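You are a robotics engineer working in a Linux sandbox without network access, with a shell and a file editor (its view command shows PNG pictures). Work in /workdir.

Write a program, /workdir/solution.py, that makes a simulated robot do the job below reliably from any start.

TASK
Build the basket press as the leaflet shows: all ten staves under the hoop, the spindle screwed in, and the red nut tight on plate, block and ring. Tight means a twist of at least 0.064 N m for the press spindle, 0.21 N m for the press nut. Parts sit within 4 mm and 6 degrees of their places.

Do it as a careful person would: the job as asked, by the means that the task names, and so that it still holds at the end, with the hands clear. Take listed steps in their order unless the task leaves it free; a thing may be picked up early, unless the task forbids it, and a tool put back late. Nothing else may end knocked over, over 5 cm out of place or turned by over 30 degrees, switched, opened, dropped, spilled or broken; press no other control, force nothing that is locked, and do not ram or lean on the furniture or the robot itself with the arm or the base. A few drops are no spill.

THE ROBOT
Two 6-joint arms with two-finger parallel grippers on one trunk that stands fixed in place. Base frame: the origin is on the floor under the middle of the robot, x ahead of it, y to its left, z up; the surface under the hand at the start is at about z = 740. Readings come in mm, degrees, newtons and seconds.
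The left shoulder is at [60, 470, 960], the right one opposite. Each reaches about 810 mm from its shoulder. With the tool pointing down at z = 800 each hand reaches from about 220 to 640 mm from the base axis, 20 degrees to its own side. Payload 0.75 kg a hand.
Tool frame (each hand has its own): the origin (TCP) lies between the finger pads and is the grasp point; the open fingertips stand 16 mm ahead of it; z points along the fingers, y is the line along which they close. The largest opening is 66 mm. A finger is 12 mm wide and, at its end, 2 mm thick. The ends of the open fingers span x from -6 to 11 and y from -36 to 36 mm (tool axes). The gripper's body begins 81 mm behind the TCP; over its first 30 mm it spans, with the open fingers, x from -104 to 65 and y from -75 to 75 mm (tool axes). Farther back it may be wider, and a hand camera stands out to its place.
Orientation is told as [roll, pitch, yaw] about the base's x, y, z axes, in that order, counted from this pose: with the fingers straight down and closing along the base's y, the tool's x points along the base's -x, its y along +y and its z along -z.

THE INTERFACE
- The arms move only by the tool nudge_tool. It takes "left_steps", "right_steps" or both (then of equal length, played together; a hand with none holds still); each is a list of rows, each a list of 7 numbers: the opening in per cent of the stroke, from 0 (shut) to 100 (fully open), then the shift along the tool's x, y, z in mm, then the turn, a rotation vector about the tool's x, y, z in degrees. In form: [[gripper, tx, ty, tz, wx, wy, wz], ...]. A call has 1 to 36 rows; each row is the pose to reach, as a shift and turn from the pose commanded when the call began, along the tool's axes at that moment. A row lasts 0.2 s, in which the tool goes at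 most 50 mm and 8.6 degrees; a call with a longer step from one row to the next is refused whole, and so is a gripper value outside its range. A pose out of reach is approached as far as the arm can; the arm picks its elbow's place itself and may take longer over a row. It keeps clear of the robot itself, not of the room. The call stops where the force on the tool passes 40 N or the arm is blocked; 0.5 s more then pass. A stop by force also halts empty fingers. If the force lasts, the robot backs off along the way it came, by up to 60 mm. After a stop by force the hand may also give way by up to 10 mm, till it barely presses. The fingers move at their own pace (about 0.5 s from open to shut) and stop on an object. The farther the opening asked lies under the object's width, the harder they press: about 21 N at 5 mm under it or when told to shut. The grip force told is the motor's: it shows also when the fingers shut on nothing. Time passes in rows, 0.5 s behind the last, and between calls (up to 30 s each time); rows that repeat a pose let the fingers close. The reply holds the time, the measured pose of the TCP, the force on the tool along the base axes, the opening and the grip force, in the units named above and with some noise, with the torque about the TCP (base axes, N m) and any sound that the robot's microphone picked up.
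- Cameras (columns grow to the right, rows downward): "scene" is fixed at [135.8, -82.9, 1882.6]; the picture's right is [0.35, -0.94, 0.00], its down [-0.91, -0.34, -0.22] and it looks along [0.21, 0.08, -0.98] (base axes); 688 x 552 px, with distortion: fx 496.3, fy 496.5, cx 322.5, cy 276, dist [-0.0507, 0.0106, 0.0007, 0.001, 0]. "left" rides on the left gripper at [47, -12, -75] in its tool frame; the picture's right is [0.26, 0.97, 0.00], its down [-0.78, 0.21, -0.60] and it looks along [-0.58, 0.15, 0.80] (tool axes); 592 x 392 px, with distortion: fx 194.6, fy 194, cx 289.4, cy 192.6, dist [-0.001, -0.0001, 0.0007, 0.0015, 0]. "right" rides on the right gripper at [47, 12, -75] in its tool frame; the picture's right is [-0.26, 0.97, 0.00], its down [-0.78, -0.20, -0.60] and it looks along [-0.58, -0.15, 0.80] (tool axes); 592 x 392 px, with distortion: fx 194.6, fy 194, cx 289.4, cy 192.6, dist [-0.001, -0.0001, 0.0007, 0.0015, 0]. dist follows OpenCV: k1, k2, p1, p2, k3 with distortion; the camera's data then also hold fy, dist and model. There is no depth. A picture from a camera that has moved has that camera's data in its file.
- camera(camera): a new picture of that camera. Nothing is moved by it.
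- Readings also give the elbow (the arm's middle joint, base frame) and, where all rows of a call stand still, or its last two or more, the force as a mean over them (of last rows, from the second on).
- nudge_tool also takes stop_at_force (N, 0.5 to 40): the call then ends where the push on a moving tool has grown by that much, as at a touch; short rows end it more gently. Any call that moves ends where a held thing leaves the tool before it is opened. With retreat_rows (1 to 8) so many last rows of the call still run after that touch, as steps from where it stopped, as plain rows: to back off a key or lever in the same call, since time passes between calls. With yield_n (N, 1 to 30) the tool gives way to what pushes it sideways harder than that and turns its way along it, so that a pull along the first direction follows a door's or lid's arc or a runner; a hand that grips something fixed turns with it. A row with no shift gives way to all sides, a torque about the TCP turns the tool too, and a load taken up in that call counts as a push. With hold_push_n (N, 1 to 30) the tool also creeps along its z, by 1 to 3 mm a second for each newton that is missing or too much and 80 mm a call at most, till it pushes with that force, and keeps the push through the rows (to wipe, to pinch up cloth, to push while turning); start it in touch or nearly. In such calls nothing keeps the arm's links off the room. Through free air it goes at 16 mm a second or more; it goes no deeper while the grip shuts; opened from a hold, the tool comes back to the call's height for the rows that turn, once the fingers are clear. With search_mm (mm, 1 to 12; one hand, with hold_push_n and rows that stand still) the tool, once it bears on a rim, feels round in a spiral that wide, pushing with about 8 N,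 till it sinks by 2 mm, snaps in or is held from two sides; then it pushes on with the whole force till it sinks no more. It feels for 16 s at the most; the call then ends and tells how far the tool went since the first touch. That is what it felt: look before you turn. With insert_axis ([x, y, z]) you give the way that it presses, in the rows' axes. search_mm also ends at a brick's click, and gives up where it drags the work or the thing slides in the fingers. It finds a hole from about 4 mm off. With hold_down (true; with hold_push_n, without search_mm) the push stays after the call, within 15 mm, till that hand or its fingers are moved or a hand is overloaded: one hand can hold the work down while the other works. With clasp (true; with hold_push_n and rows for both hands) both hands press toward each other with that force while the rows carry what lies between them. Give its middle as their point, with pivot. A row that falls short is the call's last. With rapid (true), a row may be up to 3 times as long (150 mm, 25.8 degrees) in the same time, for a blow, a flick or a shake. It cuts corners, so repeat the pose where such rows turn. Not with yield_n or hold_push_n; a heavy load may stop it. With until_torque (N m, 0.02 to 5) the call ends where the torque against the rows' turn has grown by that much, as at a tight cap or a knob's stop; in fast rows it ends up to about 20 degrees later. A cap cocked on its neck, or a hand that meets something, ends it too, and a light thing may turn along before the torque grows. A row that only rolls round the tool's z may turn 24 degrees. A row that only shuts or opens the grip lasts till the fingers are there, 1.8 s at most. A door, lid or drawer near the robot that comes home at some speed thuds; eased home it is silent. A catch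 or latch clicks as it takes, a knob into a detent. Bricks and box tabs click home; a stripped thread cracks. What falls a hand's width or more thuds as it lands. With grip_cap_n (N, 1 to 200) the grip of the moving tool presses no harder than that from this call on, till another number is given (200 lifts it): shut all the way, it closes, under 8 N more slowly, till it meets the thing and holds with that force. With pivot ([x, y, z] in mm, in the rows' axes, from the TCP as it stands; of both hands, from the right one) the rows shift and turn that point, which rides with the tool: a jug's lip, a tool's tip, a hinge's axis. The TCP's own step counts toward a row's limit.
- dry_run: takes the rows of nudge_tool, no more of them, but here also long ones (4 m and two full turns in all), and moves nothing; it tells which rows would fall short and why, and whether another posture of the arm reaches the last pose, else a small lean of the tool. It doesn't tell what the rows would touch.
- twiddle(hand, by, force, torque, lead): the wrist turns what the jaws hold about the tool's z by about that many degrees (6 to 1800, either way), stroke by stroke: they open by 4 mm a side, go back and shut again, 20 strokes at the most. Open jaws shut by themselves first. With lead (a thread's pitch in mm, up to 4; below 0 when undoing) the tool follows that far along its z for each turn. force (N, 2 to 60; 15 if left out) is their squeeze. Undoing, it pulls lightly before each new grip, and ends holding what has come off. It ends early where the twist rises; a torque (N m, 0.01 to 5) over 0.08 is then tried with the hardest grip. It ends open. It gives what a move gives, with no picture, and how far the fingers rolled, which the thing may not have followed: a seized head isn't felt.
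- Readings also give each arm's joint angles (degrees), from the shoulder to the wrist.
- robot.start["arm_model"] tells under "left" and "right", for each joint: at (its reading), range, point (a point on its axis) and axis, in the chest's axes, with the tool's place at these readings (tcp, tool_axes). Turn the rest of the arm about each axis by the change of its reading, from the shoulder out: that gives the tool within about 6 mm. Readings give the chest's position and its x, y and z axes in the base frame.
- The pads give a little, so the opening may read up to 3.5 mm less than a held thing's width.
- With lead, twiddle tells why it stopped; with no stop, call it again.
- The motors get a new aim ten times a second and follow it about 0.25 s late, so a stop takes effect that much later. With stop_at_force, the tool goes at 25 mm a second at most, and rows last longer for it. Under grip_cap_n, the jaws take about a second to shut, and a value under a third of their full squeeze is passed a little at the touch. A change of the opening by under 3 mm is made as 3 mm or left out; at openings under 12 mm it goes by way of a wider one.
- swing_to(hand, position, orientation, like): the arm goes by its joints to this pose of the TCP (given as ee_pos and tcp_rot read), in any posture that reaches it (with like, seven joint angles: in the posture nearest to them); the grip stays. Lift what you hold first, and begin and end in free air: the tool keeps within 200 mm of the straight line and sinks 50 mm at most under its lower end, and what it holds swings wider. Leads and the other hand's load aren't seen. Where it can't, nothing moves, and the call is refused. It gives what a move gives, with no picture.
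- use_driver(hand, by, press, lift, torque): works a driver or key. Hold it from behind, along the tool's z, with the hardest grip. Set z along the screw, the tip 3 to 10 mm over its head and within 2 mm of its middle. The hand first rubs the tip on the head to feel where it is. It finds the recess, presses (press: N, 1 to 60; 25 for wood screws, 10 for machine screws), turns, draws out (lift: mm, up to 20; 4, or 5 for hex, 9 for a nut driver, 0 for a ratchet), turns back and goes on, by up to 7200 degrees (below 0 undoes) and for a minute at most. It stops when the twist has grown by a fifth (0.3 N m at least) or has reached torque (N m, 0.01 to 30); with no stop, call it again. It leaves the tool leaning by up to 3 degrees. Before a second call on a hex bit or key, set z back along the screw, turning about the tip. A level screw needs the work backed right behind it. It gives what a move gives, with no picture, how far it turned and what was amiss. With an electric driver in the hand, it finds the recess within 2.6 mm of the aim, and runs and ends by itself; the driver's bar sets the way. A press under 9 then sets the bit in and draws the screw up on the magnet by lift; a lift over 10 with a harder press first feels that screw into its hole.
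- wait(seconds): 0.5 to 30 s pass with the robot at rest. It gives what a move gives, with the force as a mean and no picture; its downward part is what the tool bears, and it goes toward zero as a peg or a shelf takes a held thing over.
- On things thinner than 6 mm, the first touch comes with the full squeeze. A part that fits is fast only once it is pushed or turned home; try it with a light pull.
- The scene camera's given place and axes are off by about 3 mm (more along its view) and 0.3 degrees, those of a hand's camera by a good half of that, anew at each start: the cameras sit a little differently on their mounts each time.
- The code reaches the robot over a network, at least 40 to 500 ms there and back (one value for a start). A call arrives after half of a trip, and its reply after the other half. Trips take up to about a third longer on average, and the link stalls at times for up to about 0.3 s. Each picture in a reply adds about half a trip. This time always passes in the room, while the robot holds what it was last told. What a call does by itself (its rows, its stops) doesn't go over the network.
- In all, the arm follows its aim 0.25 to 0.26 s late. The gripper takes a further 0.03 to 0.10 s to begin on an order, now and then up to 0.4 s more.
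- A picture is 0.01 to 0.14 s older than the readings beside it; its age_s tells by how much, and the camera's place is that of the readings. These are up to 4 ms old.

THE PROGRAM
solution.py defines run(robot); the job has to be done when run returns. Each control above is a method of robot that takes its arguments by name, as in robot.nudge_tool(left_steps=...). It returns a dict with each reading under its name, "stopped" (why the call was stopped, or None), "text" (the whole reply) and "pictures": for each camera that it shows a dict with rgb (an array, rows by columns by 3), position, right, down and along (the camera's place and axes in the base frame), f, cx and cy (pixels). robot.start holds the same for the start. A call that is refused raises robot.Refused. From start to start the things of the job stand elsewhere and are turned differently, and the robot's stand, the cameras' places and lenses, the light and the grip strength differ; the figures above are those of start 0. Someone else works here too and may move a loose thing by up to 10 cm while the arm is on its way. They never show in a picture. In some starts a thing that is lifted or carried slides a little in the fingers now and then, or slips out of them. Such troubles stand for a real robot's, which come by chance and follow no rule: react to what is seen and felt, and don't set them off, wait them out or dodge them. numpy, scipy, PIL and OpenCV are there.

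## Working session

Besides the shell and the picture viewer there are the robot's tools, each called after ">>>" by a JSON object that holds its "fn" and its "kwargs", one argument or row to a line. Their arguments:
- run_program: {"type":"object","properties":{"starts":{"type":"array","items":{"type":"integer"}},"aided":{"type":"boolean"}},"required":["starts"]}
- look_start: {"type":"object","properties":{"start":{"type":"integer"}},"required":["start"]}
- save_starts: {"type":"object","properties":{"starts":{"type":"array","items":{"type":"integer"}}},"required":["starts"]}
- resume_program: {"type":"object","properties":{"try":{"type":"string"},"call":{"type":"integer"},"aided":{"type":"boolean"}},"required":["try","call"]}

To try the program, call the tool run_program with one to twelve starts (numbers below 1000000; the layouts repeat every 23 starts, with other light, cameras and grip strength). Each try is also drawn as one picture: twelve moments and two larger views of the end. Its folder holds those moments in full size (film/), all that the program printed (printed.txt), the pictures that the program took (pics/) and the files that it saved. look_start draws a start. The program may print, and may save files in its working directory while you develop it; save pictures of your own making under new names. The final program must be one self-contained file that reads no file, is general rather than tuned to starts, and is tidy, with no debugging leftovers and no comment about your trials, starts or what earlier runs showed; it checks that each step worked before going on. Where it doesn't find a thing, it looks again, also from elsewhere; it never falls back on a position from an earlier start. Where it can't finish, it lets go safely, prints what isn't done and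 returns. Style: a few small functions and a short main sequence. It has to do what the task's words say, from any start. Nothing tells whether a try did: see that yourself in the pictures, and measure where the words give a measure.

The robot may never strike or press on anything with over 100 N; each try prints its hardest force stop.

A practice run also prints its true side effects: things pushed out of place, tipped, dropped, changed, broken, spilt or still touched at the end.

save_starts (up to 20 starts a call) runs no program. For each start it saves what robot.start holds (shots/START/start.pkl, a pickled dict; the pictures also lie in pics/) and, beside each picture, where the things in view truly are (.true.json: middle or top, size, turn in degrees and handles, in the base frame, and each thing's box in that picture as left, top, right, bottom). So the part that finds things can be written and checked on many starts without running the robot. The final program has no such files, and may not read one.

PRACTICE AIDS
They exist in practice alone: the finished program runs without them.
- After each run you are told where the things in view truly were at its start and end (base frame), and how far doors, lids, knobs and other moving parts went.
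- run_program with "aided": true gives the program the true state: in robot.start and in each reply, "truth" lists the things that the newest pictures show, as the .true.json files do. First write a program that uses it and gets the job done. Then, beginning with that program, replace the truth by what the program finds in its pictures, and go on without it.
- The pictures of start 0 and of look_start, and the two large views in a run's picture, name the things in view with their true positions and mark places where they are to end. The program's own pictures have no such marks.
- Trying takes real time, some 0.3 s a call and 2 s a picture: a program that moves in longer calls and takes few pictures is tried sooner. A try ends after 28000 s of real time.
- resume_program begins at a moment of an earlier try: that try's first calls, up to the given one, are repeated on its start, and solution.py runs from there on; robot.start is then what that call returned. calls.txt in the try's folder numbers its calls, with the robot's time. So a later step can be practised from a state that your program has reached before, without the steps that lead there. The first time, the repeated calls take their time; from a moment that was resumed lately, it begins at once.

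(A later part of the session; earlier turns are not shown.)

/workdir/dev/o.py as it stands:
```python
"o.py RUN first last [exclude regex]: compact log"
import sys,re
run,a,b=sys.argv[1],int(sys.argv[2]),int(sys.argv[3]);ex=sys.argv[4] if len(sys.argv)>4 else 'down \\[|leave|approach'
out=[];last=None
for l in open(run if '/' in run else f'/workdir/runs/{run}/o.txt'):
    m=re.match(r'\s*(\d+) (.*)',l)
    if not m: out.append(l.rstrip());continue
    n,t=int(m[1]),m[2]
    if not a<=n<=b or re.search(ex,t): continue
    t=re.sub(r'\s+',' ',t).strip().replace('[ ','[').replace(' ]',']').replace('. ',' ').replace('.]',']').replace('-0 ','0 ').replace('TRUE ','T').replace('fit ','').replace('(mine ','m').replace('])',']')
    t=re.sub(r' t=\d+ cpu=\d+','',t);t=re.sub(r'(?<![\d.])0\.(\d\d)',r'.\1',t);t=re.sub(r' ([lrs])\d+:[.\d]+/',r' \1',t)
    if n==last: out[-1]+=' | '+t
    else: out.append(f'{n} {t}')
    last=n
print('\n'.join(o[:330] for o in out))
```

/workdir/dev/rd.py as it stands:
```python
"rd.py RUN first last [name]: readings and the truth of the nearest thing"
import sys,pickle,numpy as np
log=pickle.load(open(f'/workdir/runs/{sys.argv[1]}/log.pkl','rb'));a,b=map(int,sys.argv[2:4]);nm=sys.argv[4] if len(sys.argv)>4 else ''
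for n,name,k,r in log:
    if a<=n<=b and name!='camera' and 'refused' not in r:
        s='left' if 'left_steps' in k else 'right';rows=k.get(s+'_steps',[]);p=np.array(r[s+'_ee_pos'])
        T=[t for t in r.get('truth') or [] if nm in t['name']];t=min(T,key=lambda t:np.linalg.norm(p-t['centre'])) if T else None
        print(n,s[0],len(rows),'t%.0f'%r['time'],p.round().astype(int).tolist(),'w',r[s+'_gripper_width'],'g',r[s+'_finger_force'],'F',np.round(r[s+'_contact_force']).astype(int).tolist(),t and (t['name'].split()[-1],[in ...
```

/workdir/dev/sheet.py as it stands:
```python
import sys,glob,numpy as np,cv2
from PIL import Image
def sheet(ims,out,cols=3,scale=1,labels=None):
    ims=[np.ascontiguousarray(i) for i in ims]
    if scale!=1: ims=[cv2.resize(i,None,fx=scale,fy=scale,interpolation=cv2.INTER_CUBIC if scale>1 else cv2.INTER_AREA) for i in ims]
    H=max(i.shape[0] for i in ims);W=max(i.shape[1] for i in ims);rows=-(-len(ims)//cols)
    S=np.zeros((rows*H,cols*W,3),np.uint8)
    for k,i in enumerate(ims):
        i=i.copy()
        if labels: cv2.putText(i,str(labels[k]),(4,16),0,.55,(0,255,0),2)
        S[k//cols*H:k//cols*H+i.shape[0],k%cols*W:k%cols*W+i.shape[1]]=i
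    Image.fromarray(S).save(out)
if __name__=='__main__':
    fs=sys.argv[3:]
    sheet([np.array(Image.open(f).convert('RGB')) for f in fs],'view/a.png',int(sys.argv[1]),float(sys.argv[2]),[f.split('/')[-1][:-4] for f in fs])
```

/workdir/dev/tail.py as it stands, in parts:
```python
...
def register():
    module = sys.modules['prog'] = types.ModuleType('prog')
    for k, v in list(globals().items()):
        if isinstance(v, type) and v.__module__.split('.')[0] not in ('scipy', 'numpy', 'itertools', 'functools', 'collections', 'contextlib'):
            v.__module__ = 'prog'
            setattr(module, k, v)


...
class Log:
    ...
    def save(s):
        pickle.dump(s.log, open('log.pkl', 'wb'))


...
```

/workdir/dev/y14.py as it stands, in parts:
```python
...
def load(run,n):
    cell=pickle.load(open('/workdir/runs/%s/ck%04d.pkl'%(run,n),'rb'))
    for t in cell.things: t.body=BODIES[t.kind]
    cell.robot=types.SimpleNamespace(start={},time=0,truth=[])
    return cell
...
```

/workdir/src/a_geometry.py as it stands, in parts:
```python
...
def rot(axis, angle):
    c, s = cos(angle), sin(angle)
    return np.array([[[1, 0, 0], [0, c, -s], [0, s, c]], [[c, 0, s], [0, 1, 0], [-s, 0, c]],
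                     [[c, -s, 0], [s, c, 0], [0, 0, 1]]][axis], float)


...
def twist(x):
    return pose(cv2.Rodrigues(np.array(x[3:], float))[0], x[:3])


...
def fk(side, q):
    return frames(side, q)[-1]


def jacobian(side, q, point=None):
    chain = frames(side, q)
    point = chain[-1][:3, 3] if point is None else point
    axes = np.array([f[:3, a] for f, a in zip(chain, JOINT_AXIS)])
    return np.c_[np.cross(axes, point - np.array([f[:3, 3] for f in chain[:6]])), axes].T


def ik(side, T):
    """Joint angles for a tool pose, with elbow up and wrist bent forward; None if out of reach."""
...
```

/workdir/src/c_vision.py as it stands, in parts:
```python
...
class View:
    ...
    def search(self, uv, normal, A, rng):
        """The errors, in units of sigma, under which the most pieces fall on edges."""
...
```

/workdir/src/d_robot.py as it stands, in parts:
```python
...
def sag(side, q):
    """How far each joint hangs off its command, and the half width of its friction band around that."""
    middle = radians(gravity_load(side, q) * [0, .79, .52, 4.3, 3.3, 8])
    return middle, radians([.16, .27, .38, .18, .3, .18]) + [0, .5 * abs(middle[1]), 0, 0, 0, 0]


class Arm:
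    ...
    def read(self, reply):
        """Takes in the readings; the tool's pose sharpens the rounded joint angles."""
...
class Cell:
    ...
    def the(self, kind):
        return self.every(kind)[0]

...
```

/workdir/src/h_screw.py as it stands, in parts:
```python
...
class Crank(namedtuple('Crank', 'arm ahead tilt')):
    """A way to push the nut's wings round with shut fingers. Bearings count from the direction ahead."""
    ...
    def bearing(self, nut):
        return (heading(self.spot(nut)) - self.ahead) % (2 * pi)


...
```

```bash
cd /workdir; python3 dev/o.py 047_start72 1000 1020 'leave|approach' ; python3 dev/rd.py 047_start72 1006 1018 nut; cat dev/lib.py | head -30; sed -n 1,89p src/b_models.py
```

```text
1000 push 195 lag 31 4.9 net 4.3
1001 push 195 lag 29 10.7 net 5.6
1002 push 195 lag 24 11.7 net 7.0
1003 push 195 lag 20 12.6 net 8.1
1004 push 180 lag 39 -0.6 net 8.1
1005 push 180 lag 39 7.7 net 8.1
1006 push 180 lag 37 12.1 net 8.1
1007 push 180 lag 32 12.3 net 8.1
1008 push 180 lag 28 12.6 net 8.6
1009 push 180 lag 25 13.2 net 9.5
1010 push 180 lag 22 13.0 net 9.6
1011 push 180 lag 18 11.2 net 9.6
1012 REPLY nudge_tool stopped in row 3 (left hand): the force on the tool passed its limit at 46 N (the readings are from after the stop); the commanded pose is now the measured one []
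1013 REPLY nudge_tool stopped in row 3 (left hand): the force on the tool passed its limit at 40 N (the readings are from after the stop); the commanded pose is now the measured one [] | TROUBLE stopped in row 3 (left hand): the force on the tool passed its limit at 40 N (the readings are from after the stop); the commanded pose
1015 crank left [-42.1 35]
1019 base 16 .89* l152 | guess nut .91* | entry 241 height -0.3
1006 l 1 t1965 [488, 33, 928] w 0.0 g 23.0 F [1, -12, 2] None 
1007 l 1 t1966 [488, 38, 929] w 0.0 g 22.8 F [2, -13, 1] None 
1008 l 1 t1967 [487, 42, 929] w 0.0 g 22.9 F [1, -13, -1] None 
1009 l 1 t1968 [486, 46, 929] w 0.0 g 22.6 F [1, -14, 1] None 
1010 l 1 t1968 [486, 49, 930] w 0.0 g 22.7 F [0, -14, 0] None 
1011 l 1 t1969 [485, 54, 928] w 0.0 g 22.6 F [-5, -10, 2] None 
1012 l 3 t1971 [485, 50, 926] w 0.0 g 0.0 F [0, -2, 1] None stopped in row 3 (left hand): the force on the tool passed i
1013 l 14 t1972 [483, 39, 919] w 0.0 g 0.1 F [4, -3, -1] None stopped in row 3 (left hand): the force on the tool passed i
1014 l 3 t1974 [480, 39, 917] w 9.9 g 0.1 F [2, -4, -1] None 
1015 l 3 t1975 [456, 68, 927] w 9.9 g 0.2 F [4, -4, 0] None 
1016 l 3 t1979 [455, 69, 927] w 0.0 g 26.1 F [2, -2, -2] None 
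1017 l 29 t1986 [583, 39, 975] w 0.0 g 25.8 F [0, -1, 2] None 
1018 l 2 t1987 [583, 40, 964] w 0.0 g 25.8 F [-6, 4, -1] None 
import glob,sys,pickle,json
for f in sorted(glob.glob('/workdir/src/*.py')): exec(compile(open(f).read(),f,'exec'),globals())
exec(compile(open('/workdir/dev/tail.py').read(),'/workdir/dev/tail.py','exec'),globals())
np.set_printoptions(suppress=True,linewidth=200,precision=2)
from sheet import sheet
def paint(rgb,polys,scale=3,box=None,gamma=.7,dots=None):
    im=((rgb/255.)**gamma*255).astype(np.uint8);x0,y0,x1,y1=box or (0,0,im.shape[1],im.shape[0])
    im=cv2.resize(im[y0:y1,x0:x1],None,fx=scale,fy=scale,interpolation=cv2.INTER_CUBIC)
    f=lambda uv:(((np.clip(uv,-3000,3000)-[x0,y0]+.5)*scale-.5)*16).astype(np.int32)
    for c,ls in polys:
        for uv in ls: cv2.polylines(im,[f(uv)],False,c,1,cv2.LINE_AA,4)
    for c,ps in dots or []:
        for p in f(np.array(ps).reshape(-1,2)): cv2.circle(im,(int(p[0]),int(p[1])),14,c,-1,cv2.LINE_AA,4)
    return im
# ---------------------------------------------------------------- the parts (origin: middle of the foot)

TABLE = 740.
FLOOR, COLLAR = 42., 60.          # heights above the table of the base's floor and of its pocket mouths
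POCKETS = [flat(0, 0, 0, radians(a)) @ flat(56.6, 0, FLOOR, pi / 2) for a in range(0, 360, 36)]
SLOTS = [flat(x, y, 10) for y in (-40, 40) for x in (-84, -42, 0, 42, 84)]


def outline(xs, ys, z, T=np.eye(4)):
    corners = tf(T, [(xs[0], ys[0], z), (xs[1], ys[0], z), (xs[1], ys[1], z), (xs[0], ys[1], z)])
    return [corners[[i - 1, i]] for i in range(4)]


def base_body():
    marks = outline((-85.5, -72.1), (-27.9, 27.9), FLOOR)
    for pocket in POCKETS:
        marks += outline((-15.07, 15.07), (-6.45, 6.45), COLLAR - FLOOR, pocket)
    return Body(Tube(92, 0, FLOOR, rims=[(5, FLOOR)], sides=False),
                Tube(100, 30, 58.5, 94.2, rims=[(100, 58.5), (94.2, 58.5)], sides=False),
                Tube(69, FLOOR, COLLAR, 47.5, rims=[], sides=False),
                Hull(list(product((-118, -90), (-5, 5), (33, 51))), marks),
                *[box((85, 110), (-13, 13), (0, 10), T=flat(0, 0, 0, radians(a))) for a in (0, 120, 240)])


def rack_body():
    dividers = [[(x + d, y - 5.8, 28), (x + d, y + 5.8, 28)]
                for x, d, y in product((-63, -21, 21, 63), (-6, 6), (-40, 40))]
    return Body(Hull(list(product((-112, 112), (-65, 65), (0, 9))), dividers), box((-112, 112), (-65, 65), (0, 10), 0),
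                *[box((-107.5, 107.5), (y - 4.1, y + 4.1), (10, 28), 0) for y in (-50, -30, 30, 50)])


def stave_body():
    loops = [outline((-14 + d, 14 - d), (-5 + d, 5 - d), z) for d, z in ((2.3, 0), (.15, 2.8), (.15, 97.2), (2.3, 100))]
    uprights = [np.array([low[0], high[0]]) for low, high in zip(loops[1], loops[2])]
    return Body(Hull(np.vstack(sum(loops, [])), sum(loops, uprights)))


def nut_body():
    across = pose(rot(1, pi / 2), (0, 0, 17.5))
    wings = [Tube(5, a, b, rims=[], T=across) for a, b in ((-40, -15), (15, 40))]
    balls = [Tube(7.3, a, b, rims=[], sides=False, T=across) for a, b in ((-53, -39), (39, 53))]
    return Body(Tube(15, 0, 26, 7, rims=[(14.7, .3), (15, 24.5), (13.6, 26), (7, 26)]), *wings, *balls)


def leaflet_body(left=208):
    face = np.array([(0, left, 0), (0, -208, 0), (145, -208, 265), (145, left, 265)])
    return Body(Hull(np.r_[face, face * (0, 1, 0) + (200, 0, 0)], [face[[i - 1, i]] for i in range(4)]))


BODIES = {
    'base': base_body(),
    'leaflet': leaflet_body(),
    'rack': rack_body(),
    'stave': stave_body(),
    'hoop': Body(Tube(68.2, 0, 19, 64.5, rims=[(68.1, 0), (68.1, 19)]),
                 Tube(68.2, 15, 19, 52.4, rims=[(52.4, 19)], sides=False)),
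    'holder': Body(box((-31.5, 31.5), (-31.5, 31.5), (0, 6), 0),
                   Tube(19.5, 6, 40, 8.5, rims=[(19.5, 6), (19.5, 40), (8.5, 40)])),
    'spindle': Body(Tube(4, 0, 9, rims=[(4, 0)]), Tube(6.85, 9, 72, rims=[(6.85, 9)]), Tube(6.6, 72, 142, rims=[]),
                    Tube(5, 142, 146, rims=[(4.5, 146)], sides=False)),
    'plate': Body(Tube(46, 0, 12, 7.5, rims=[(46, 0), (46, 12)]),
                  Tube(20.8, 12, 88, 7.5, rims=[(20.8, 12), (20.8, 86), (18.8, 88), (7.3, 88)])),
    'block': Body(Tube(26, 0, 22, 7.6, rims=[(25.6, .3), (25.4, 21.6), (8.3, 21.6)])),
    'ring': Body(Tube(18, 0, 10, 7.8, rims=[(17.8, .2), (17.6, 9.8), (9.8, 10), (7.8, 1)])),
    'nut': nut_body(),
}

# ---------------------------------------------------------------- the robot's shape

PAD, TIP = (-4, 10), 16           # the ends of the fingers along the tool's x and z
FINGER = np.array([*product(PAD, (0, 2.5), [TIP + .5]), (21, 2, -38), (21, 19, -38),
                   *product((-23, 24), (2, 26), [-57])])
PALM = Body(box((-28, 28), (-78, 78), (-102, -69)), box((-109, -25), (-27, 27), (-135, -77)),
            box((25, 69), (-34, 34), (-108, -68)), box((-32, 32), (-40, 40), (-225, -100)))
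FOREARM = Body(box((-32, 32), (-36, 36), (-20, 300)))
UPPER_ARM = Body(box((-35, 75), (-45, 45), (0, 330)))
STAND = Body(box((0, 178), (-600, 600), (TABLE, 838))), np.eye(4)


@lru_cache(None)
def fingers(opening):
    knuckle = np.array(list(product((-25, 29), (2, 27), (-70, -48))))
    return Body(*[Hull((part + (0, opening / 2, 0)) * (1, s, 1)) for part in (FINGER, knuckle) for s in (1, -1)])


def arm_bodies(side, q, opening, tool=None):
    chain = frames(side, q)
    tool = chain[-1] if tool is None else tool
    return [(fingers(round(opening)), tool), (PALM, tool), (FOREARM, chain[2]), (UPPER_ARM, chain[1])]
```

```bash
cd /workdir/dev; cat > y16.py <<'EOF'
"y16.py: joint stiffness from consecutive push calls"
from lib import *
import re,glob,sys,os
register()
rows_=[]
for d in sorted(glob.glob('/workdir/runs/047*')+glob.glob('/workdir/runs/048*')):
    txt=open(d+'/o.txt').read()
    m=re.search(r'(\d+) crank (\w+) ',txt)
    if not m: continue
    side=m[2]
    cks=sorted(int(f[-8:-4]) for f in glob.glob(d+'/ck*.pkl'));n0=[c for c in cks if c<=int(m[1])][-1]
    cell=pickle.load(open(d+'/ck%04d.pkl'%n0,'rb'));arm=cell.arms[side=='right'];aim=arm.aim.copy()
    for n,name,k,r in pickle.load(open(d+'/log.pkl','rb')):
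        if n<=n0 or name=='camera' or 'refused' in r or side+'_steps' not in k: continue
        if r['stopped'] or 'out of reach' in r['text']: break
        row=np.array(k[side+'_steps'][-1]);T=fk(side,aim)@twist(np.r_[row[1:4],radians(row[4:])]);aim=ik(side,T)
        arm.read(r)
        tau=jacobian(side,arm.q).T@np.r_[arm.force,1000*np.array(arm.torque)]/1000
        rows_.append(np.r_[int(d[-2:]),np.degrees(aim-arm.q),np.degrees(sag(side,arm.q)[0]),tau])
R=np.array(rows_);np.save('/tmp/y16.npy',R)
for j in range(6):
    x=R[:,1+j]+R[:,7+j];y=-R[:,13+j]
    ks=[]
    for s in np.unique(R[:,0]):
        i=R[:,0]==s;A=np.c_[x[i],np.ones(i.sum())];c,*_=np.linalg.lstsq(A,y[i],rcond=None);ks.append((c[0],c[1],(y[i]-A@c).std(),y[i].std()))
    ks=np.array(ks);print(j,'Nm/deg',np.median(ks[:,0]).round(3),'range',ks[:,0].min().round(3),ks[:,0].max().round(3),'offs sd',ks[:,1].std().round(3),'res',np.median(ks[:,2]).round(3),'sd',np.median(ks[:,3]).round(3))
EOF
export OMP_NUM_THREADS=1 OPENBLAS_NUM_THREADS=1; python3 y16.py
```

```text
0 Nm/deg 1.102 range 0.677 1.163 offs sd 0.106 res 0.373 sd 1.397
1 Nm/deg 0.145 range -0.04 0.674 offs sd 0.13 res 0.94 sd 0.987
2 Nm/deg 1.838 range 1.412 2.38 offs sd 0.516 res 0.814 sd 1.434
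3 Nm/deg 0.47 range -0.093 0.903 offs sd 0.07 res 0.251 sd 0.294
4 Nm/deg -0.751 range -1.404 0.063 offs sd 0.147 res 0.906 sd 0.936
5 Nm/deg -0.006 range -0.029 0.031 offs sd 0.004 res 0.031 sd 0.032
```

```bash
cd /workdir/dev; cat > y16.py <<'EOF'
"y16.py: joint stiffness from consecutive push calls"
from lib import *
import re,glob,sys,os
register()
rows_=[]
for d in sorted(glob.glob('/workdir/runs/047*')+glob.glob('/workdir/runs/048*')):
    txt=open(d+'/o.txt').read()
    m=re.search(r'(\d+) crank (\w+) ',txt)
    if not m: continue
    side=m[2]
    pushes={int(x[1]) for x in re.finditer(r'(?m)^\s*(\d+)\s+push ',txt)}
    cks=sorted(int(f[-8:-4]) for f in glob.glob(d+'/ck*.pkl'));n0=[c for c in cks if c<=int(m[1])][-1]
    cell=pickle.load(open(d+'/ck%04d.pkl'%n0,'rb'));arm=cell.arms[side=='right'];aim=arm.aim.copy()
    for n,name,k,r in pickle.load(open(d+'/log.pkl','rb')):
        if n<=n0 or name=='camera' or 'refused' in r or side+'_steps' not in k: continue
        if r['stopped'] or 'out of reach' in r['text']: break
        row=np.array(k[side+'_steps'][-1]);T=fk(side,aim)@twist(np.r_[row[1:4],radians(row[4:])]);aim=ik(side,T)
        arm.read(r);J=jacobian(side,arm.q)
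        if n in pushes: rows_.append(np.r_[int(d[-2:]),np.degrees(aim-arm.q+sag(side,arm.q)[0]),J[:3].T@arm.force/1000,J[3:].T@np.array(arm.torque),arm.torque])
R=np.array(rows_);np.save('/tmp/y16.npy',R);print(len(R))
for j in range(6):
    y=R[:,1+j];A=np.c_[-R[:,7+j],-R[:,13+j],np.ones(len(R))];c,*_=np.linalg.lstsq(A,y,rcond=None)
    print(j,'deg/Nm',c,'res',(y-A@c).std().round(2),'sd',y.std().round(2),A.std(0))
print(R[::25,1:])
EOF
export OMP_NUM_THREADS=1 OPENBLAS_NUM_THREADS=1; python3 y16.py
```

```text
314
0 deg/Nm [0.85 0.42 0.06] res 0.31 sd 1.6 [1.85 0.06 0.  ]
1 deg/Nm [ 0.34  4.23 -0.56] res 0.58 sd 0.79 [1.78 0.09 0.  ]
2 deg/Nm [ 0.29 -0.99 -0.12] res 0.35 sd 0.72 [1.97 0.09 0.  ]
3 deg/Nm [ 0.75  0.98 -0.16] res 0.3 sd 0.46 [0.46 0.03 0.  ]
4 deg/Nm [0.19 2.21 0.09] res 0.28 sd 0.37 [1.27 0.09 0.  ]
5 deg/Nm [-0.    5.23  0.42] res 0.34 sd 0.43 [0.   0.05 0.  ]
[[-0.72  0.64 -1.12 -0.09  0.45 -0.54  0.22  1.04  2.64  0.34  1.88  0.    0.01 -0.13 -0.13  0.09 -0.13  0.08  0.   -0.16  0.01]
 [ 2.8  -1.14  0.94 -0.03 -0.17  0.54 -3.45 -0.92 -2.73 -0.52 -1.83  0.   -0.02  0.04  0.04  0.01  0.03  0.02  0.03  0.02 -0.02]
 [ 4.67 -1.15  0.88  0.24  0.42  0.51 -5.09 -0.73 -3.28 -0.82 -2.09 -0.   -0.05  0.11  0.11 -0.    0.1   0.03  0.06  0.09 -0.05]
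 [ 1.29 -0.87  0.33  0.29  0.3   0.06 -1.88 -0.61 -2.67 -0.34 -1.88  0.    0.    0.09  0.09  0.02  0.09  0.02  0.08  0.05  0.  ]
 [ 4.61 -0.3   0.46  0.15  0.7  -0.4  -5.24 -2.44 -3.8  -0.49 -1.78  0.   -0.07  0.17  0.17  0.12  0.17  0.12 -0.03  0.19 -0.07]
 [ 3.23  0.35  0.45  0.24  0.03  0.97 -3.26 -3.93 -2.08 -0.63 -0.42  0.    0.13  0.13  0.13  0.07  0.13 -0.04  0.17  0.02  0.13]
 [ 1.1  -1.38  0.92  0.33 -0.18  0.14 -1.33 -0.35 -1.8  -0.12 -1.28  0.    0.01  0.08  0.08  0.01  0.08  0.02  0.07  0.04  0.01]
 [ 3.34 -1.38  1.5   1.   -0.18  0.04 -4.21 -0.76 -2.76 -1.13 -1.75 -0.   -0.01  0.09  0.09  0.04  0.09  0.03  0.09  0.05 -0.01]
 [ 3.59  0.12  0.96  0.03 -0.12  0.83 -3.98 -4.97 -3.82 -0.8  -1.35 -0.    0.12  0.21  0.21  0.04  0.21 -0.05  0.2   0.1   0.12]
 [ 3.01 -0.86  0.97  0.42 -0.27  0.46 -3.64 -0.95 -2.09 -0.85 -1.35 -0.    0.05  0.15  0.15 -0.    0.15 -0.02  0.11  0.1   0.05]
 [ 4.42 -1.01  0.9   0.82 -0.5   0.42 -6.17 -1.2  -1.38 -1.09 -0.88 -0.    0.15  0.17  0.17  0.02  0.2  -0.06  0.17  0.07  0.15]
 [ 3.94 -0.99 -0.3   0.03  0.15  0.89 -4.05  0.65 -0.17 -0.76 -0.44  0.    0.09  0.11  0.11  0.    0.12 -0.04  0.1   0.05  0.09]
 [ 2.29 -1.26  0.58  0.16  0.33  0.31 -2.9   0.51 -2.38 -0.78 -1.95  0.   -0.01  0.06  0.06  0.06  0.06  0.03  0.02  0.08 -0.01]]
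```

```bash
cd /workdir; for r in runs/047* runs/048*; do echo -n "${r: -2}: "; grep -E "entry|push " $r/o.txt | awk '{ if ($2=="entry") {printf "%s%s ", (p?"*":""), $5; p=0} else p=1 }'; echo; done; python3 dev/o.py 048_start81 1000 1400 'down|leave|approach' | grep -E "entry|push|REPLY" | tail -22 | cut -c1-200
```

```text
68: 10.5 9.6 8.7 8.3 7.5 6.1 5.1 4.2 3.4 2.2 1.4 0.6 *0.1 *-0.2 
69: 11.1 10.4 9.6 8.7 7.7 6.7 5.8 5.0 4.0 2.9 2.0 1.0 *0.5 
70: 10.8 9.5 8.8 7.9 6.8 6.5 5.0 4.2 3.5 2.4 1.6 0.8 *0.2 *-0.2 
71: 11.4 10.1 9.0 8.3 7.5 6.5 5.6 4.7 3.7 2.9 1.9 0.9 0.3 *-0.2 
72: 10.8 9.7 8.7 7.7 6.8 5.9 5.2 4.3 3.4 *2.5 1.5 0.5 *-0.2 *-0.3 *-0.1 *-0.3 
73: 10.7 10.2 9.3 8.4 7.3 6.5 5.6 4.6 3.8 2.8 1.9 0.9 0.2 *-0.0 
74: 10.7 9.9 9.1 8.1 7.2 6.3 5.4 4.5 3.7 2.7 1.8 0.9 -0.0 *-0.0 
75: 10.7 10.1 9.2 7.9 7.0 6.5 5.6 4.6 3.3 2.5 1.5 0.6 -0.3 *-0.4 
76: 10.9 10.4 9.4 8.4 7.6 6.5 5.6 4.7 3.7 2.8 1.8 0.9 0.0 *-0.2 
77: 11.3 10.1 9.2 8.2 7.2 6.5 5.4 4.5 3.6 2.6 1.7 0.7 -0.0 *-0.2 
78: 11.0 10.1 9.4 8.5 7.6 6.3 5.6 4.8 3.8 2.9 1.8 0.9 0.3 *-0.1 
79: 10.7 10.5 9.7 8.8 7.8 6.6 5.8 4.8 3.8 2.9 1.9 1.0 0.2 *-0.2 
80: 10.8 10.1 9.2 8.2 7.2 6.4 5.4 4.5 3.5 2.6 1.8 0.8 -0.1 *-0.2 *-0.2 
81: 9.4 8.4 7.5 6.6 5.6 4.7 3.8 2.9 2.0 1.0 0.1 -0.8 *-1.4 
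82: 10.8 10.2 9.3 8.4 7.4 6.5 5.6 4.6 3.7 2.7 1.8 0.7 -0.2 *-0.3 
83: 10.6 9.7 8.8 8.0 7.3 6.3 5.4 4.5 3.5 2.6 *1.7 *0.7 *-0.0 *-0.2 *-0.6 *-0.3 
84: 
85: 
86: 10.7 10.0 9.2 8.2 7.2 6.4 5.4 4.4 3.4 2.6 1.7 0.8 0.1 *-0.3 
87: 10.7 9.6 9.0 8.2 7.2 6.3 5.1 4.4 3.4 2.6 1.5 0.6 -0.3 *-0.5 
88: 10.9 10.1 9.1 8.2 7.3 6.3 5.4 4.7 3.8 2.9 2.0 1.0 *0.3 *-0.2 *0.2 
89: 11.0 10.7 9.8 8.8 7.7 6.8 6.0 5.0 4.0 3.1 2.3 1.4 0.4 *0.1 
90: 11.5 9.5 8.3 7.5 6.6 5.7 4.7 3.9 3.0 2.0 1.2 0.5 -0.4 *-0.4 
91: 11.0 10.2 9.2 8.4 7.7 6.6 5.7 4.7 3.8 2.9 1.9 1.0 *0.3 *0.0 *-0.2 *-0.0 
1111 base 16 .77* r189 | guess nut .75* | entry 270 height 9.4
1116 base 16 .76* r258 | guess nut .76* | entry 247 height 8.4
1121 base 16 .77* r266 | guess nut .68* | entry 250 height 7.5
1126 base 16 .79* r262 | guess nut .71* | entry 249 height 6.6
1131 base 16 .79* r262 | guess nut .71* | entry 247 height 5.6
1136 base 16 .81* r267 | guess nut .72* | entry 248 height 4.7
1141 base 16 .80* r270 | guess nut .74* | entry 248 height 3.8
1146 base 16 .79* r271 | guess nut .71* | entry 247 height 2.9
1163 base 16 .79* r272 | guess nut .66* | entry 248 height 2.0
1180 base 16 .78* r279 | guess nut .69* | entry 247 height 1.0
1197 base 16 .81* r271 | guess nut .76* | entry 248 height 0.1
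1214 base 16 .77* r281 | guess nut .79* | entry 247 height -0.8
1227 push 75 lag 11 33.4 net 27.6
1229 base 16 .80* r222 | guess nut .83* | entry 104 height -1.4 | STEP ['the last look']
```

```bash
cd /workdir/dev; cat > y17.py <<'EOF'
"y17.py RUNPREFIXES: push reading and lag at each step of the stepwise strokes"
from lib import *
import re,glob,sys,os
register()
for d in sorted(sum([glob.glob('/workdir/runs/%s*'%a) for a in sys.argv[1:]],[])):
    txt=open(d+'/o.txt').read()
    m=re.search(r'(\d+) crank (\w+) \[\s*(\S+)\s+(\S+?)\s*\]',txt)
    if not m: continue
    side=m[2]
    cks=sorted(int(f[-8:-4]) for f in glob.glob(d+'/ck*.pkl'));n0=[c for c in cks if c>int(m[1])][0]
    cell=pickle.load(open(d+'/ck%04d.pkl'%n0,'rb'));arm=cell.arms[side=='right'];nut=cell.the('nut')
    crank=Crank(arm,radians(float(m[3])),radians(float(m[4])))
    out=[]
    for n,name,k,r in pickle.load(open(d+'/log.pkl','rb')):
        if int(m[1])<n<n0:
            if name=='camera':
                if len(out)>5: print(d[-2:],side[0],' '.join(out[1:-1][:22]))
                out=[]
            elif side+'_steps' in k and 'refused' not in r:
                arm.read(r);at=crank.bearing(nut);out.append('%.0f:%.0f'%(np.degrees(at),arm.force@rot(2,crank.ahead+at)[:,1]))
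EOF
export OMP_NUM_THREADS=1 OPENBLAS_NUM_THREADS=1; python3 y17.py 048_start81 047_start75 047_start74 047_start69 047_start79
```

```text
69 l 240:6 228:7 212:4 199:3 185:1 170:0 150:3 137:4 122:5 107:7 91:5 76:6 62:5 48:5
69 l 241:7 227:6 215:5 198:3 186:1 168:2 151:2 138:5 122:5 106:6 91:6 76:6 62:6 47:5
74 r 241:7 230:6 215:5 200:4 187:2 172:0 154:2 141:4 123:4 108:5 93:6 78:5 65:5 49:4
74 r 239:6 227:5 214:4 201:4 187:1 173:1 152:2 141:4 123:6 108:3 93:5 77:4 63:5 49:4
74 r 240:7 227:5 213:5 198:3 185:2 170:0 152:2 140:4 125:5 109:5 94:5 81:6 64:4 49:4
75 l 240:7 229:5 214:5 199:3 184:1 171:1 153:3 140:4 123:5 107:6 93:6 77:6 63:5 48:5
75 l 241:6 229:6 215:5 199:3 185:2 172:1 155:3 141:5 123:6 108:6 92:7 77:7 63:6 48:6
75 l 242:7 229:6 214:5 198:3 186:1 168:0 153:3 141:5 123:4 108:7 93:7 75:1 62:5 49:5
75 l 241:5 229:6 215:4 200:3 185:1 172:1 154:3 139:4 124:5 108:7 94:7 77:6 64:4 49:4
79 l 226:6 213:5 199:3 185:2 170:1 150:1 135:2 120:5 107:5 90:6 78:6 61:5 48:5
79 l 241:6 229:5 214:4 197:3 186:3 167:1 152:1 137:4 122:4 106:5 90:6 74:6 60:7 47:5
79 l 226:4 214:4 200:4 187:3 170:1 154:0 135:2 122:4 105:6 90:5 76:4 61:5 47:6
81 r 241:6 227:7 215:5 199:3 187:2 170:1 151:3 139:5 125:5 108:5 92:7 76:6 62:6 48:3
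81 r 243:7 229:5 214:4 200:3 186:2 173:1 152:3 138:4 124:6 108:6 92:6 77:5 62:6 48:4
81 r 242:7 228:6 215:5 200:2 185:1 169:-1 155:2 139:4 124:5 108:6 93:6 76:5 61:5 49:5
81 r 242:7 228:6 215:5 200:3 186:2 172:1 154:3 140:4 123:5 108:6 93:6 77:6 61:5 47:5
```

```bash
cd /workdir; python3 -c "
import numpy as np
R=np.load('/tmp/y16.npy')
for s in np.unique(R[:,0]):
    i=R[:,0]==s;print(int(s),np.abs(R[i,1:7]).max(0).round(1))
"; grep -h -B3 -E "REPLY.*block" runs/048_start8[03]/o.txt runs/048_start91/o.txt | cut -c1-200
```

```text
68 [5.1 1.2 1.1 1.1 0.7 0.5]
69 [1.  0.7 0.6 0.9 0.6 0. ]
70 [5.2 1.4 1.2 0.7 0.8 1.2]
71 [5.5 1.4 1.5 0.4 0.5 0.9]
72 [5.8 1.2 1.1 1.1 0.5 0.8]
73 [5.7 1.3 1.4 1.  1.1 0.9]
74 [5.2 1.4 1.6 1.2 0.8 1.8]
75 [6.2 1.1 0.8 0.7 0.5 1.2]
76 [5.7 1.2 0.8 0.4 0.3 1.7]
77 [5.5 1.2 1.8 0.8 0.7 1. ]
78 [5.5 1.4 1.4 1.1 0.7 0.7]
79 [4.6 1.4 1.5 1.2 0.6 0.4]
80 [7.3 1.2 0.9 1.3 0.6 1.2]
81 [0.5 1.5 2.  0.2 0.4 0.8]
82 [5.5 1.2 1.3 0.4 0.6 1.3]
83 [7.1 1.5 1.5 1.  0.8 0.6]
86 [6.5 1.4 1.  1.1 0.8 1.5]
87 [6.7 1.5 1.5 1.2 0.6 0.8]
88 [7.4 1.9 1.8 1.  0.4 1.3]
89 [6.3 1.1 1.1 1.3 1.1 1.2]
90 [3.5 1.4 0.8 0.7 0.5 0.5]
91 [7.2 1.5 1.6 1.4 0.6 0.7]
1146   push 180 lag 29 7.2 net 7.4 
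1147   push 180 lag 29 5.6 net 7.4 
1148   push 180 lag 29 6.2 net 7.4 
1149   REPLY nudge_tool stopped in row 1 (right hand): the arm was blocked (hand on something outside); the commanded pose is now the measured one []
--
1084   push 195 lag 30 8.9 net 6.3 
1085   push 195 lag 30 7.2 net 6.3 
1086   push 195 lag 30 5.2 net 6.3 
1087   REPLY nudge_tool stopped in row 1 (left hand): the arm was blocked (hand on something outside); the commanded pose is now the measured one []
--
1102   push 195 lag 28 11.9 net 6.7 
1103   push 195 lag 27 12.2 net 6.7 
1104   push 195 lag 26 10.8 net 6.7 
1105   REPLY nudge_tool stopped in row 1 (left hand): the arm was blocked (hand on something outside); the commanded pose is now the measured one []
--
1120   push 195 lag 23 14.9 net 8.0 
1121   push 195 lag 22 15.3 net 8.4 
1122   push 195 lag 21 11.2 net 8.4 
1123   REPLY nudge_tool stopped in row 1 (left hand): the arm was blocked (hand on something outside); the commanded pose is now the measured one []
--
 996   push 195 lag 28 9.5 net 5.3 
 997   push 195 lag 28 9.6 net 5.3 
 998   push 195 lag 28 8.7 net 5.3 
 999   REPLY nudge_tool stopped in row 1 (left hand): the arm was blocked (hand on something outside); the commanded pose is now the measured one []
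--
1015   push 195 lag 24 10.7 net 6.2 
1016   push 195 lag 23 11.3 net 6.2 
1017   push 195 lag 23 10.3 net 6.2 
1018   REPLY nudge_tool stopped in row 1 (left hand): the arm was blocked (hand on something outside); the commanded pose is now the measured one []
--
1039   push 180 lag 33 7.3 net 7.9 
1040   push 180 lag 33 7.6 net 7.9 
1041   push 180 lag 32 7.0 net 7.9 
1042   REPLY nudge_tool stopped in row 1 (left hand): the arm was blocked (hand on something outside); the commanded pose is now the measured one []
```

```bash
cd /workdir; cat dev/y10.py | head -40; cat dev/y14.py | head -30; grep -n "class Linkage" -A48 src/c_vision.py
```

```text
import glob,re,sys,numpy as np
for f in sorted(sum([glob.glob('/workdir/runs/%s*/o.txt'%a) for a in sys.argv[2:]],[])):
    kind=None;d=[]
    for l in open(f):
        if m:=re.search(r'plan (\w+) (\S+)',l): kind,pl=m[1],m[2]
        if 'align' in l: d=[]
        if m:=re.search(r'down \[(.*?)\] (\S+)',l): d.append([float(x) for x in m[1].split()]+[float(m[2])])
        if kind==sys.argv[1] and 'pulled' in l:
            a=re.findall(r'\[(.*?)\]',l);t=re.search(r'tilt (\S+)',l)
            print(f.split('/')[-2][-2:],pl[0]+pl.split('/')[2],'rise',a[0].split()[2],'Fz',a[1].split()[2],'tilt',t and t[1],' '.join('%.0f,%.0f,%.1f'%tuple(x[:3]) for x in d[-4:]),'owed',d and d[-1][3])
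from lib import *
import lib,sys
register()
def load(run,n):
    cell=pickle.load(open('/workdir/runs/%s/ck%04d.pkl'%(run,n),'rb'))
    for t in cell.things: t.body=BODIES[t.kind]
    cell.robot=types.SimpleNamespace(start={},time=0,truth=[])
    return cell
if __name__=='__main__':
  for n in (643,):
    cell=load('048_start84',n)
    for arm in cell.arms: arm.link.q=REST[arm.side].copy();arm.opening=arm.width=OPEN
    things=[t for t in cell.every('stave') if t not in cell.fitted];seat=pocket(cell,7)
    print([t.pose()[:3,3].round() for t in things])
    G=GRIPS['stave']
    for arm in cell.arms:
        p=choose(cell,things,None,G,[arm]);print(arm.side,'take',p.cost,p.arm and describe(p._replace(give=None)) if 0 else '')
        p=choose(cell,[],seat,G,[arm]);print(arm.side,'give',p.cost)
        for s in stopovers(cell,'stave'):
            g=[Ghost('stave',s.mouth,s.pose())]
            print('  ',s.pose()[:3,3].round(),'take %.0f'%choose(cell,g,None,G,[arm]).cost,'both %.0f'%choose(cell,g,seat,G,[arm]).cost)
    for k in (5,6,8,9):
        t=[t for t in cell.fitted if pocket(cell,k).under(t)]
        a=choose(cell,t,seat,G,cell.arms);old=t[0].local();t[0].put(seat.local,IN_SEAT['stave'],seat.parent)
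        b=choose(cell,things,pocket(cell,k),G,cell.arms);c=choose(cell,[],pocket(cell,k),G,cell.arms[:1]);t[0].put(old,IN_SEAT['stave'],seat.parent)
        print(k,'shuffle %.0f then %.0f (left ideal %.0f)'%(a.cost,b.cost,c.cost))
85:class Linkage:
86-    """Where a hand truly is: joints have offsets, bend under load and have play."""
87-    SIGMA = radians([.4, .5, .6, 1.2, 2, 1.5, .2, .3, 8, 8, 25, .4, .4, .4])
88-    STRAY = np.r_[.5, .5, .5, radians([.25, .25, .3])]
89-
90-    def __init__(self, belief, side, q):
91-        self.belief, self.side, self.q = belief, side, q
92-        self.index, self.stray = belief.add(14), belief.add(6)
93-        belief.fade(self.index, self.SIGMA)
94-        belief.fade(self.stray, self.STRAY)
95-
96-    def note(self, q):
97-        self.belief.fade(self.stray, self.STRAY, np.exp(-norm(q - self.q) / .8))
98-        self.q = q
99-
100-    def loosen(self, scale):
101-        """Allows for the hand having moved within the wrist's play."""
102-        self.belief.loosen(self.stray, scale * self.STRAY)
103-
104-    def doubt(self, q):
105-        """How unsure the hand's place is at these readings."""
106-        A = (jacobian(self.side, q) * np.c_[[1, 1, 1, 100, 100, 100]]) @ self.basis(q)
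107-        return np.trace(A @ self.belief.P[np.ix_(self.index, self.index)] @ A.T) ** .5
108-
109-    def basis(self, q):
110-        load = gravity_load(self.side, q)
111-        return np.c_[np.eye(6), np.diag(load)[:, 1:], np.diag(np.tanh(load / [1, 1, 1, .01, .01, .004]))[:, 3:]]
112-
113-    def pose(self, q=None):
114-        q, x = self.q if q is None else q, self.belief.x
115-        wrist = pose(p=(0, 0, -HAND_LENGTH))
116-        return fk(self.side, q + self.basis(q) @ x[self.index]) @ wrist @ twist(x[self.stray]) @ inv(wrist)
117-
118-    def motion(self):
119-        M = np.zeros((6, len(self.belief.x)))
120-        M[:, self.index] = jacobian(self.side, self.q, np.zeros(3)) @ self.basis(self.q)
121-        M[:, self.stray] = adjoint(self.pose() @ pose(p=(0, 0, -HAND_LENGTH)))
122-        return M
123-
124-    def solve(self, T):
125-        """The joint readings at which the tool truly stands at T, or None."""
126-        q = ik(self.side, T @ inv(self.pose()) @ fk(self.side, self.q))
127-        q = ik(self.side, T) if q is None else q
128-        for _ in range(2):
129-            if q is not None:
130-                q = ik(self.side, T @ inv(self.pose(q)) @ fk(self.side, q))
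131-        return q if q is not None and (q > JOINT_LOW).all() and (q < JOINT_HIGH).all() else None
132-
133-    def nearest(self, T):
```

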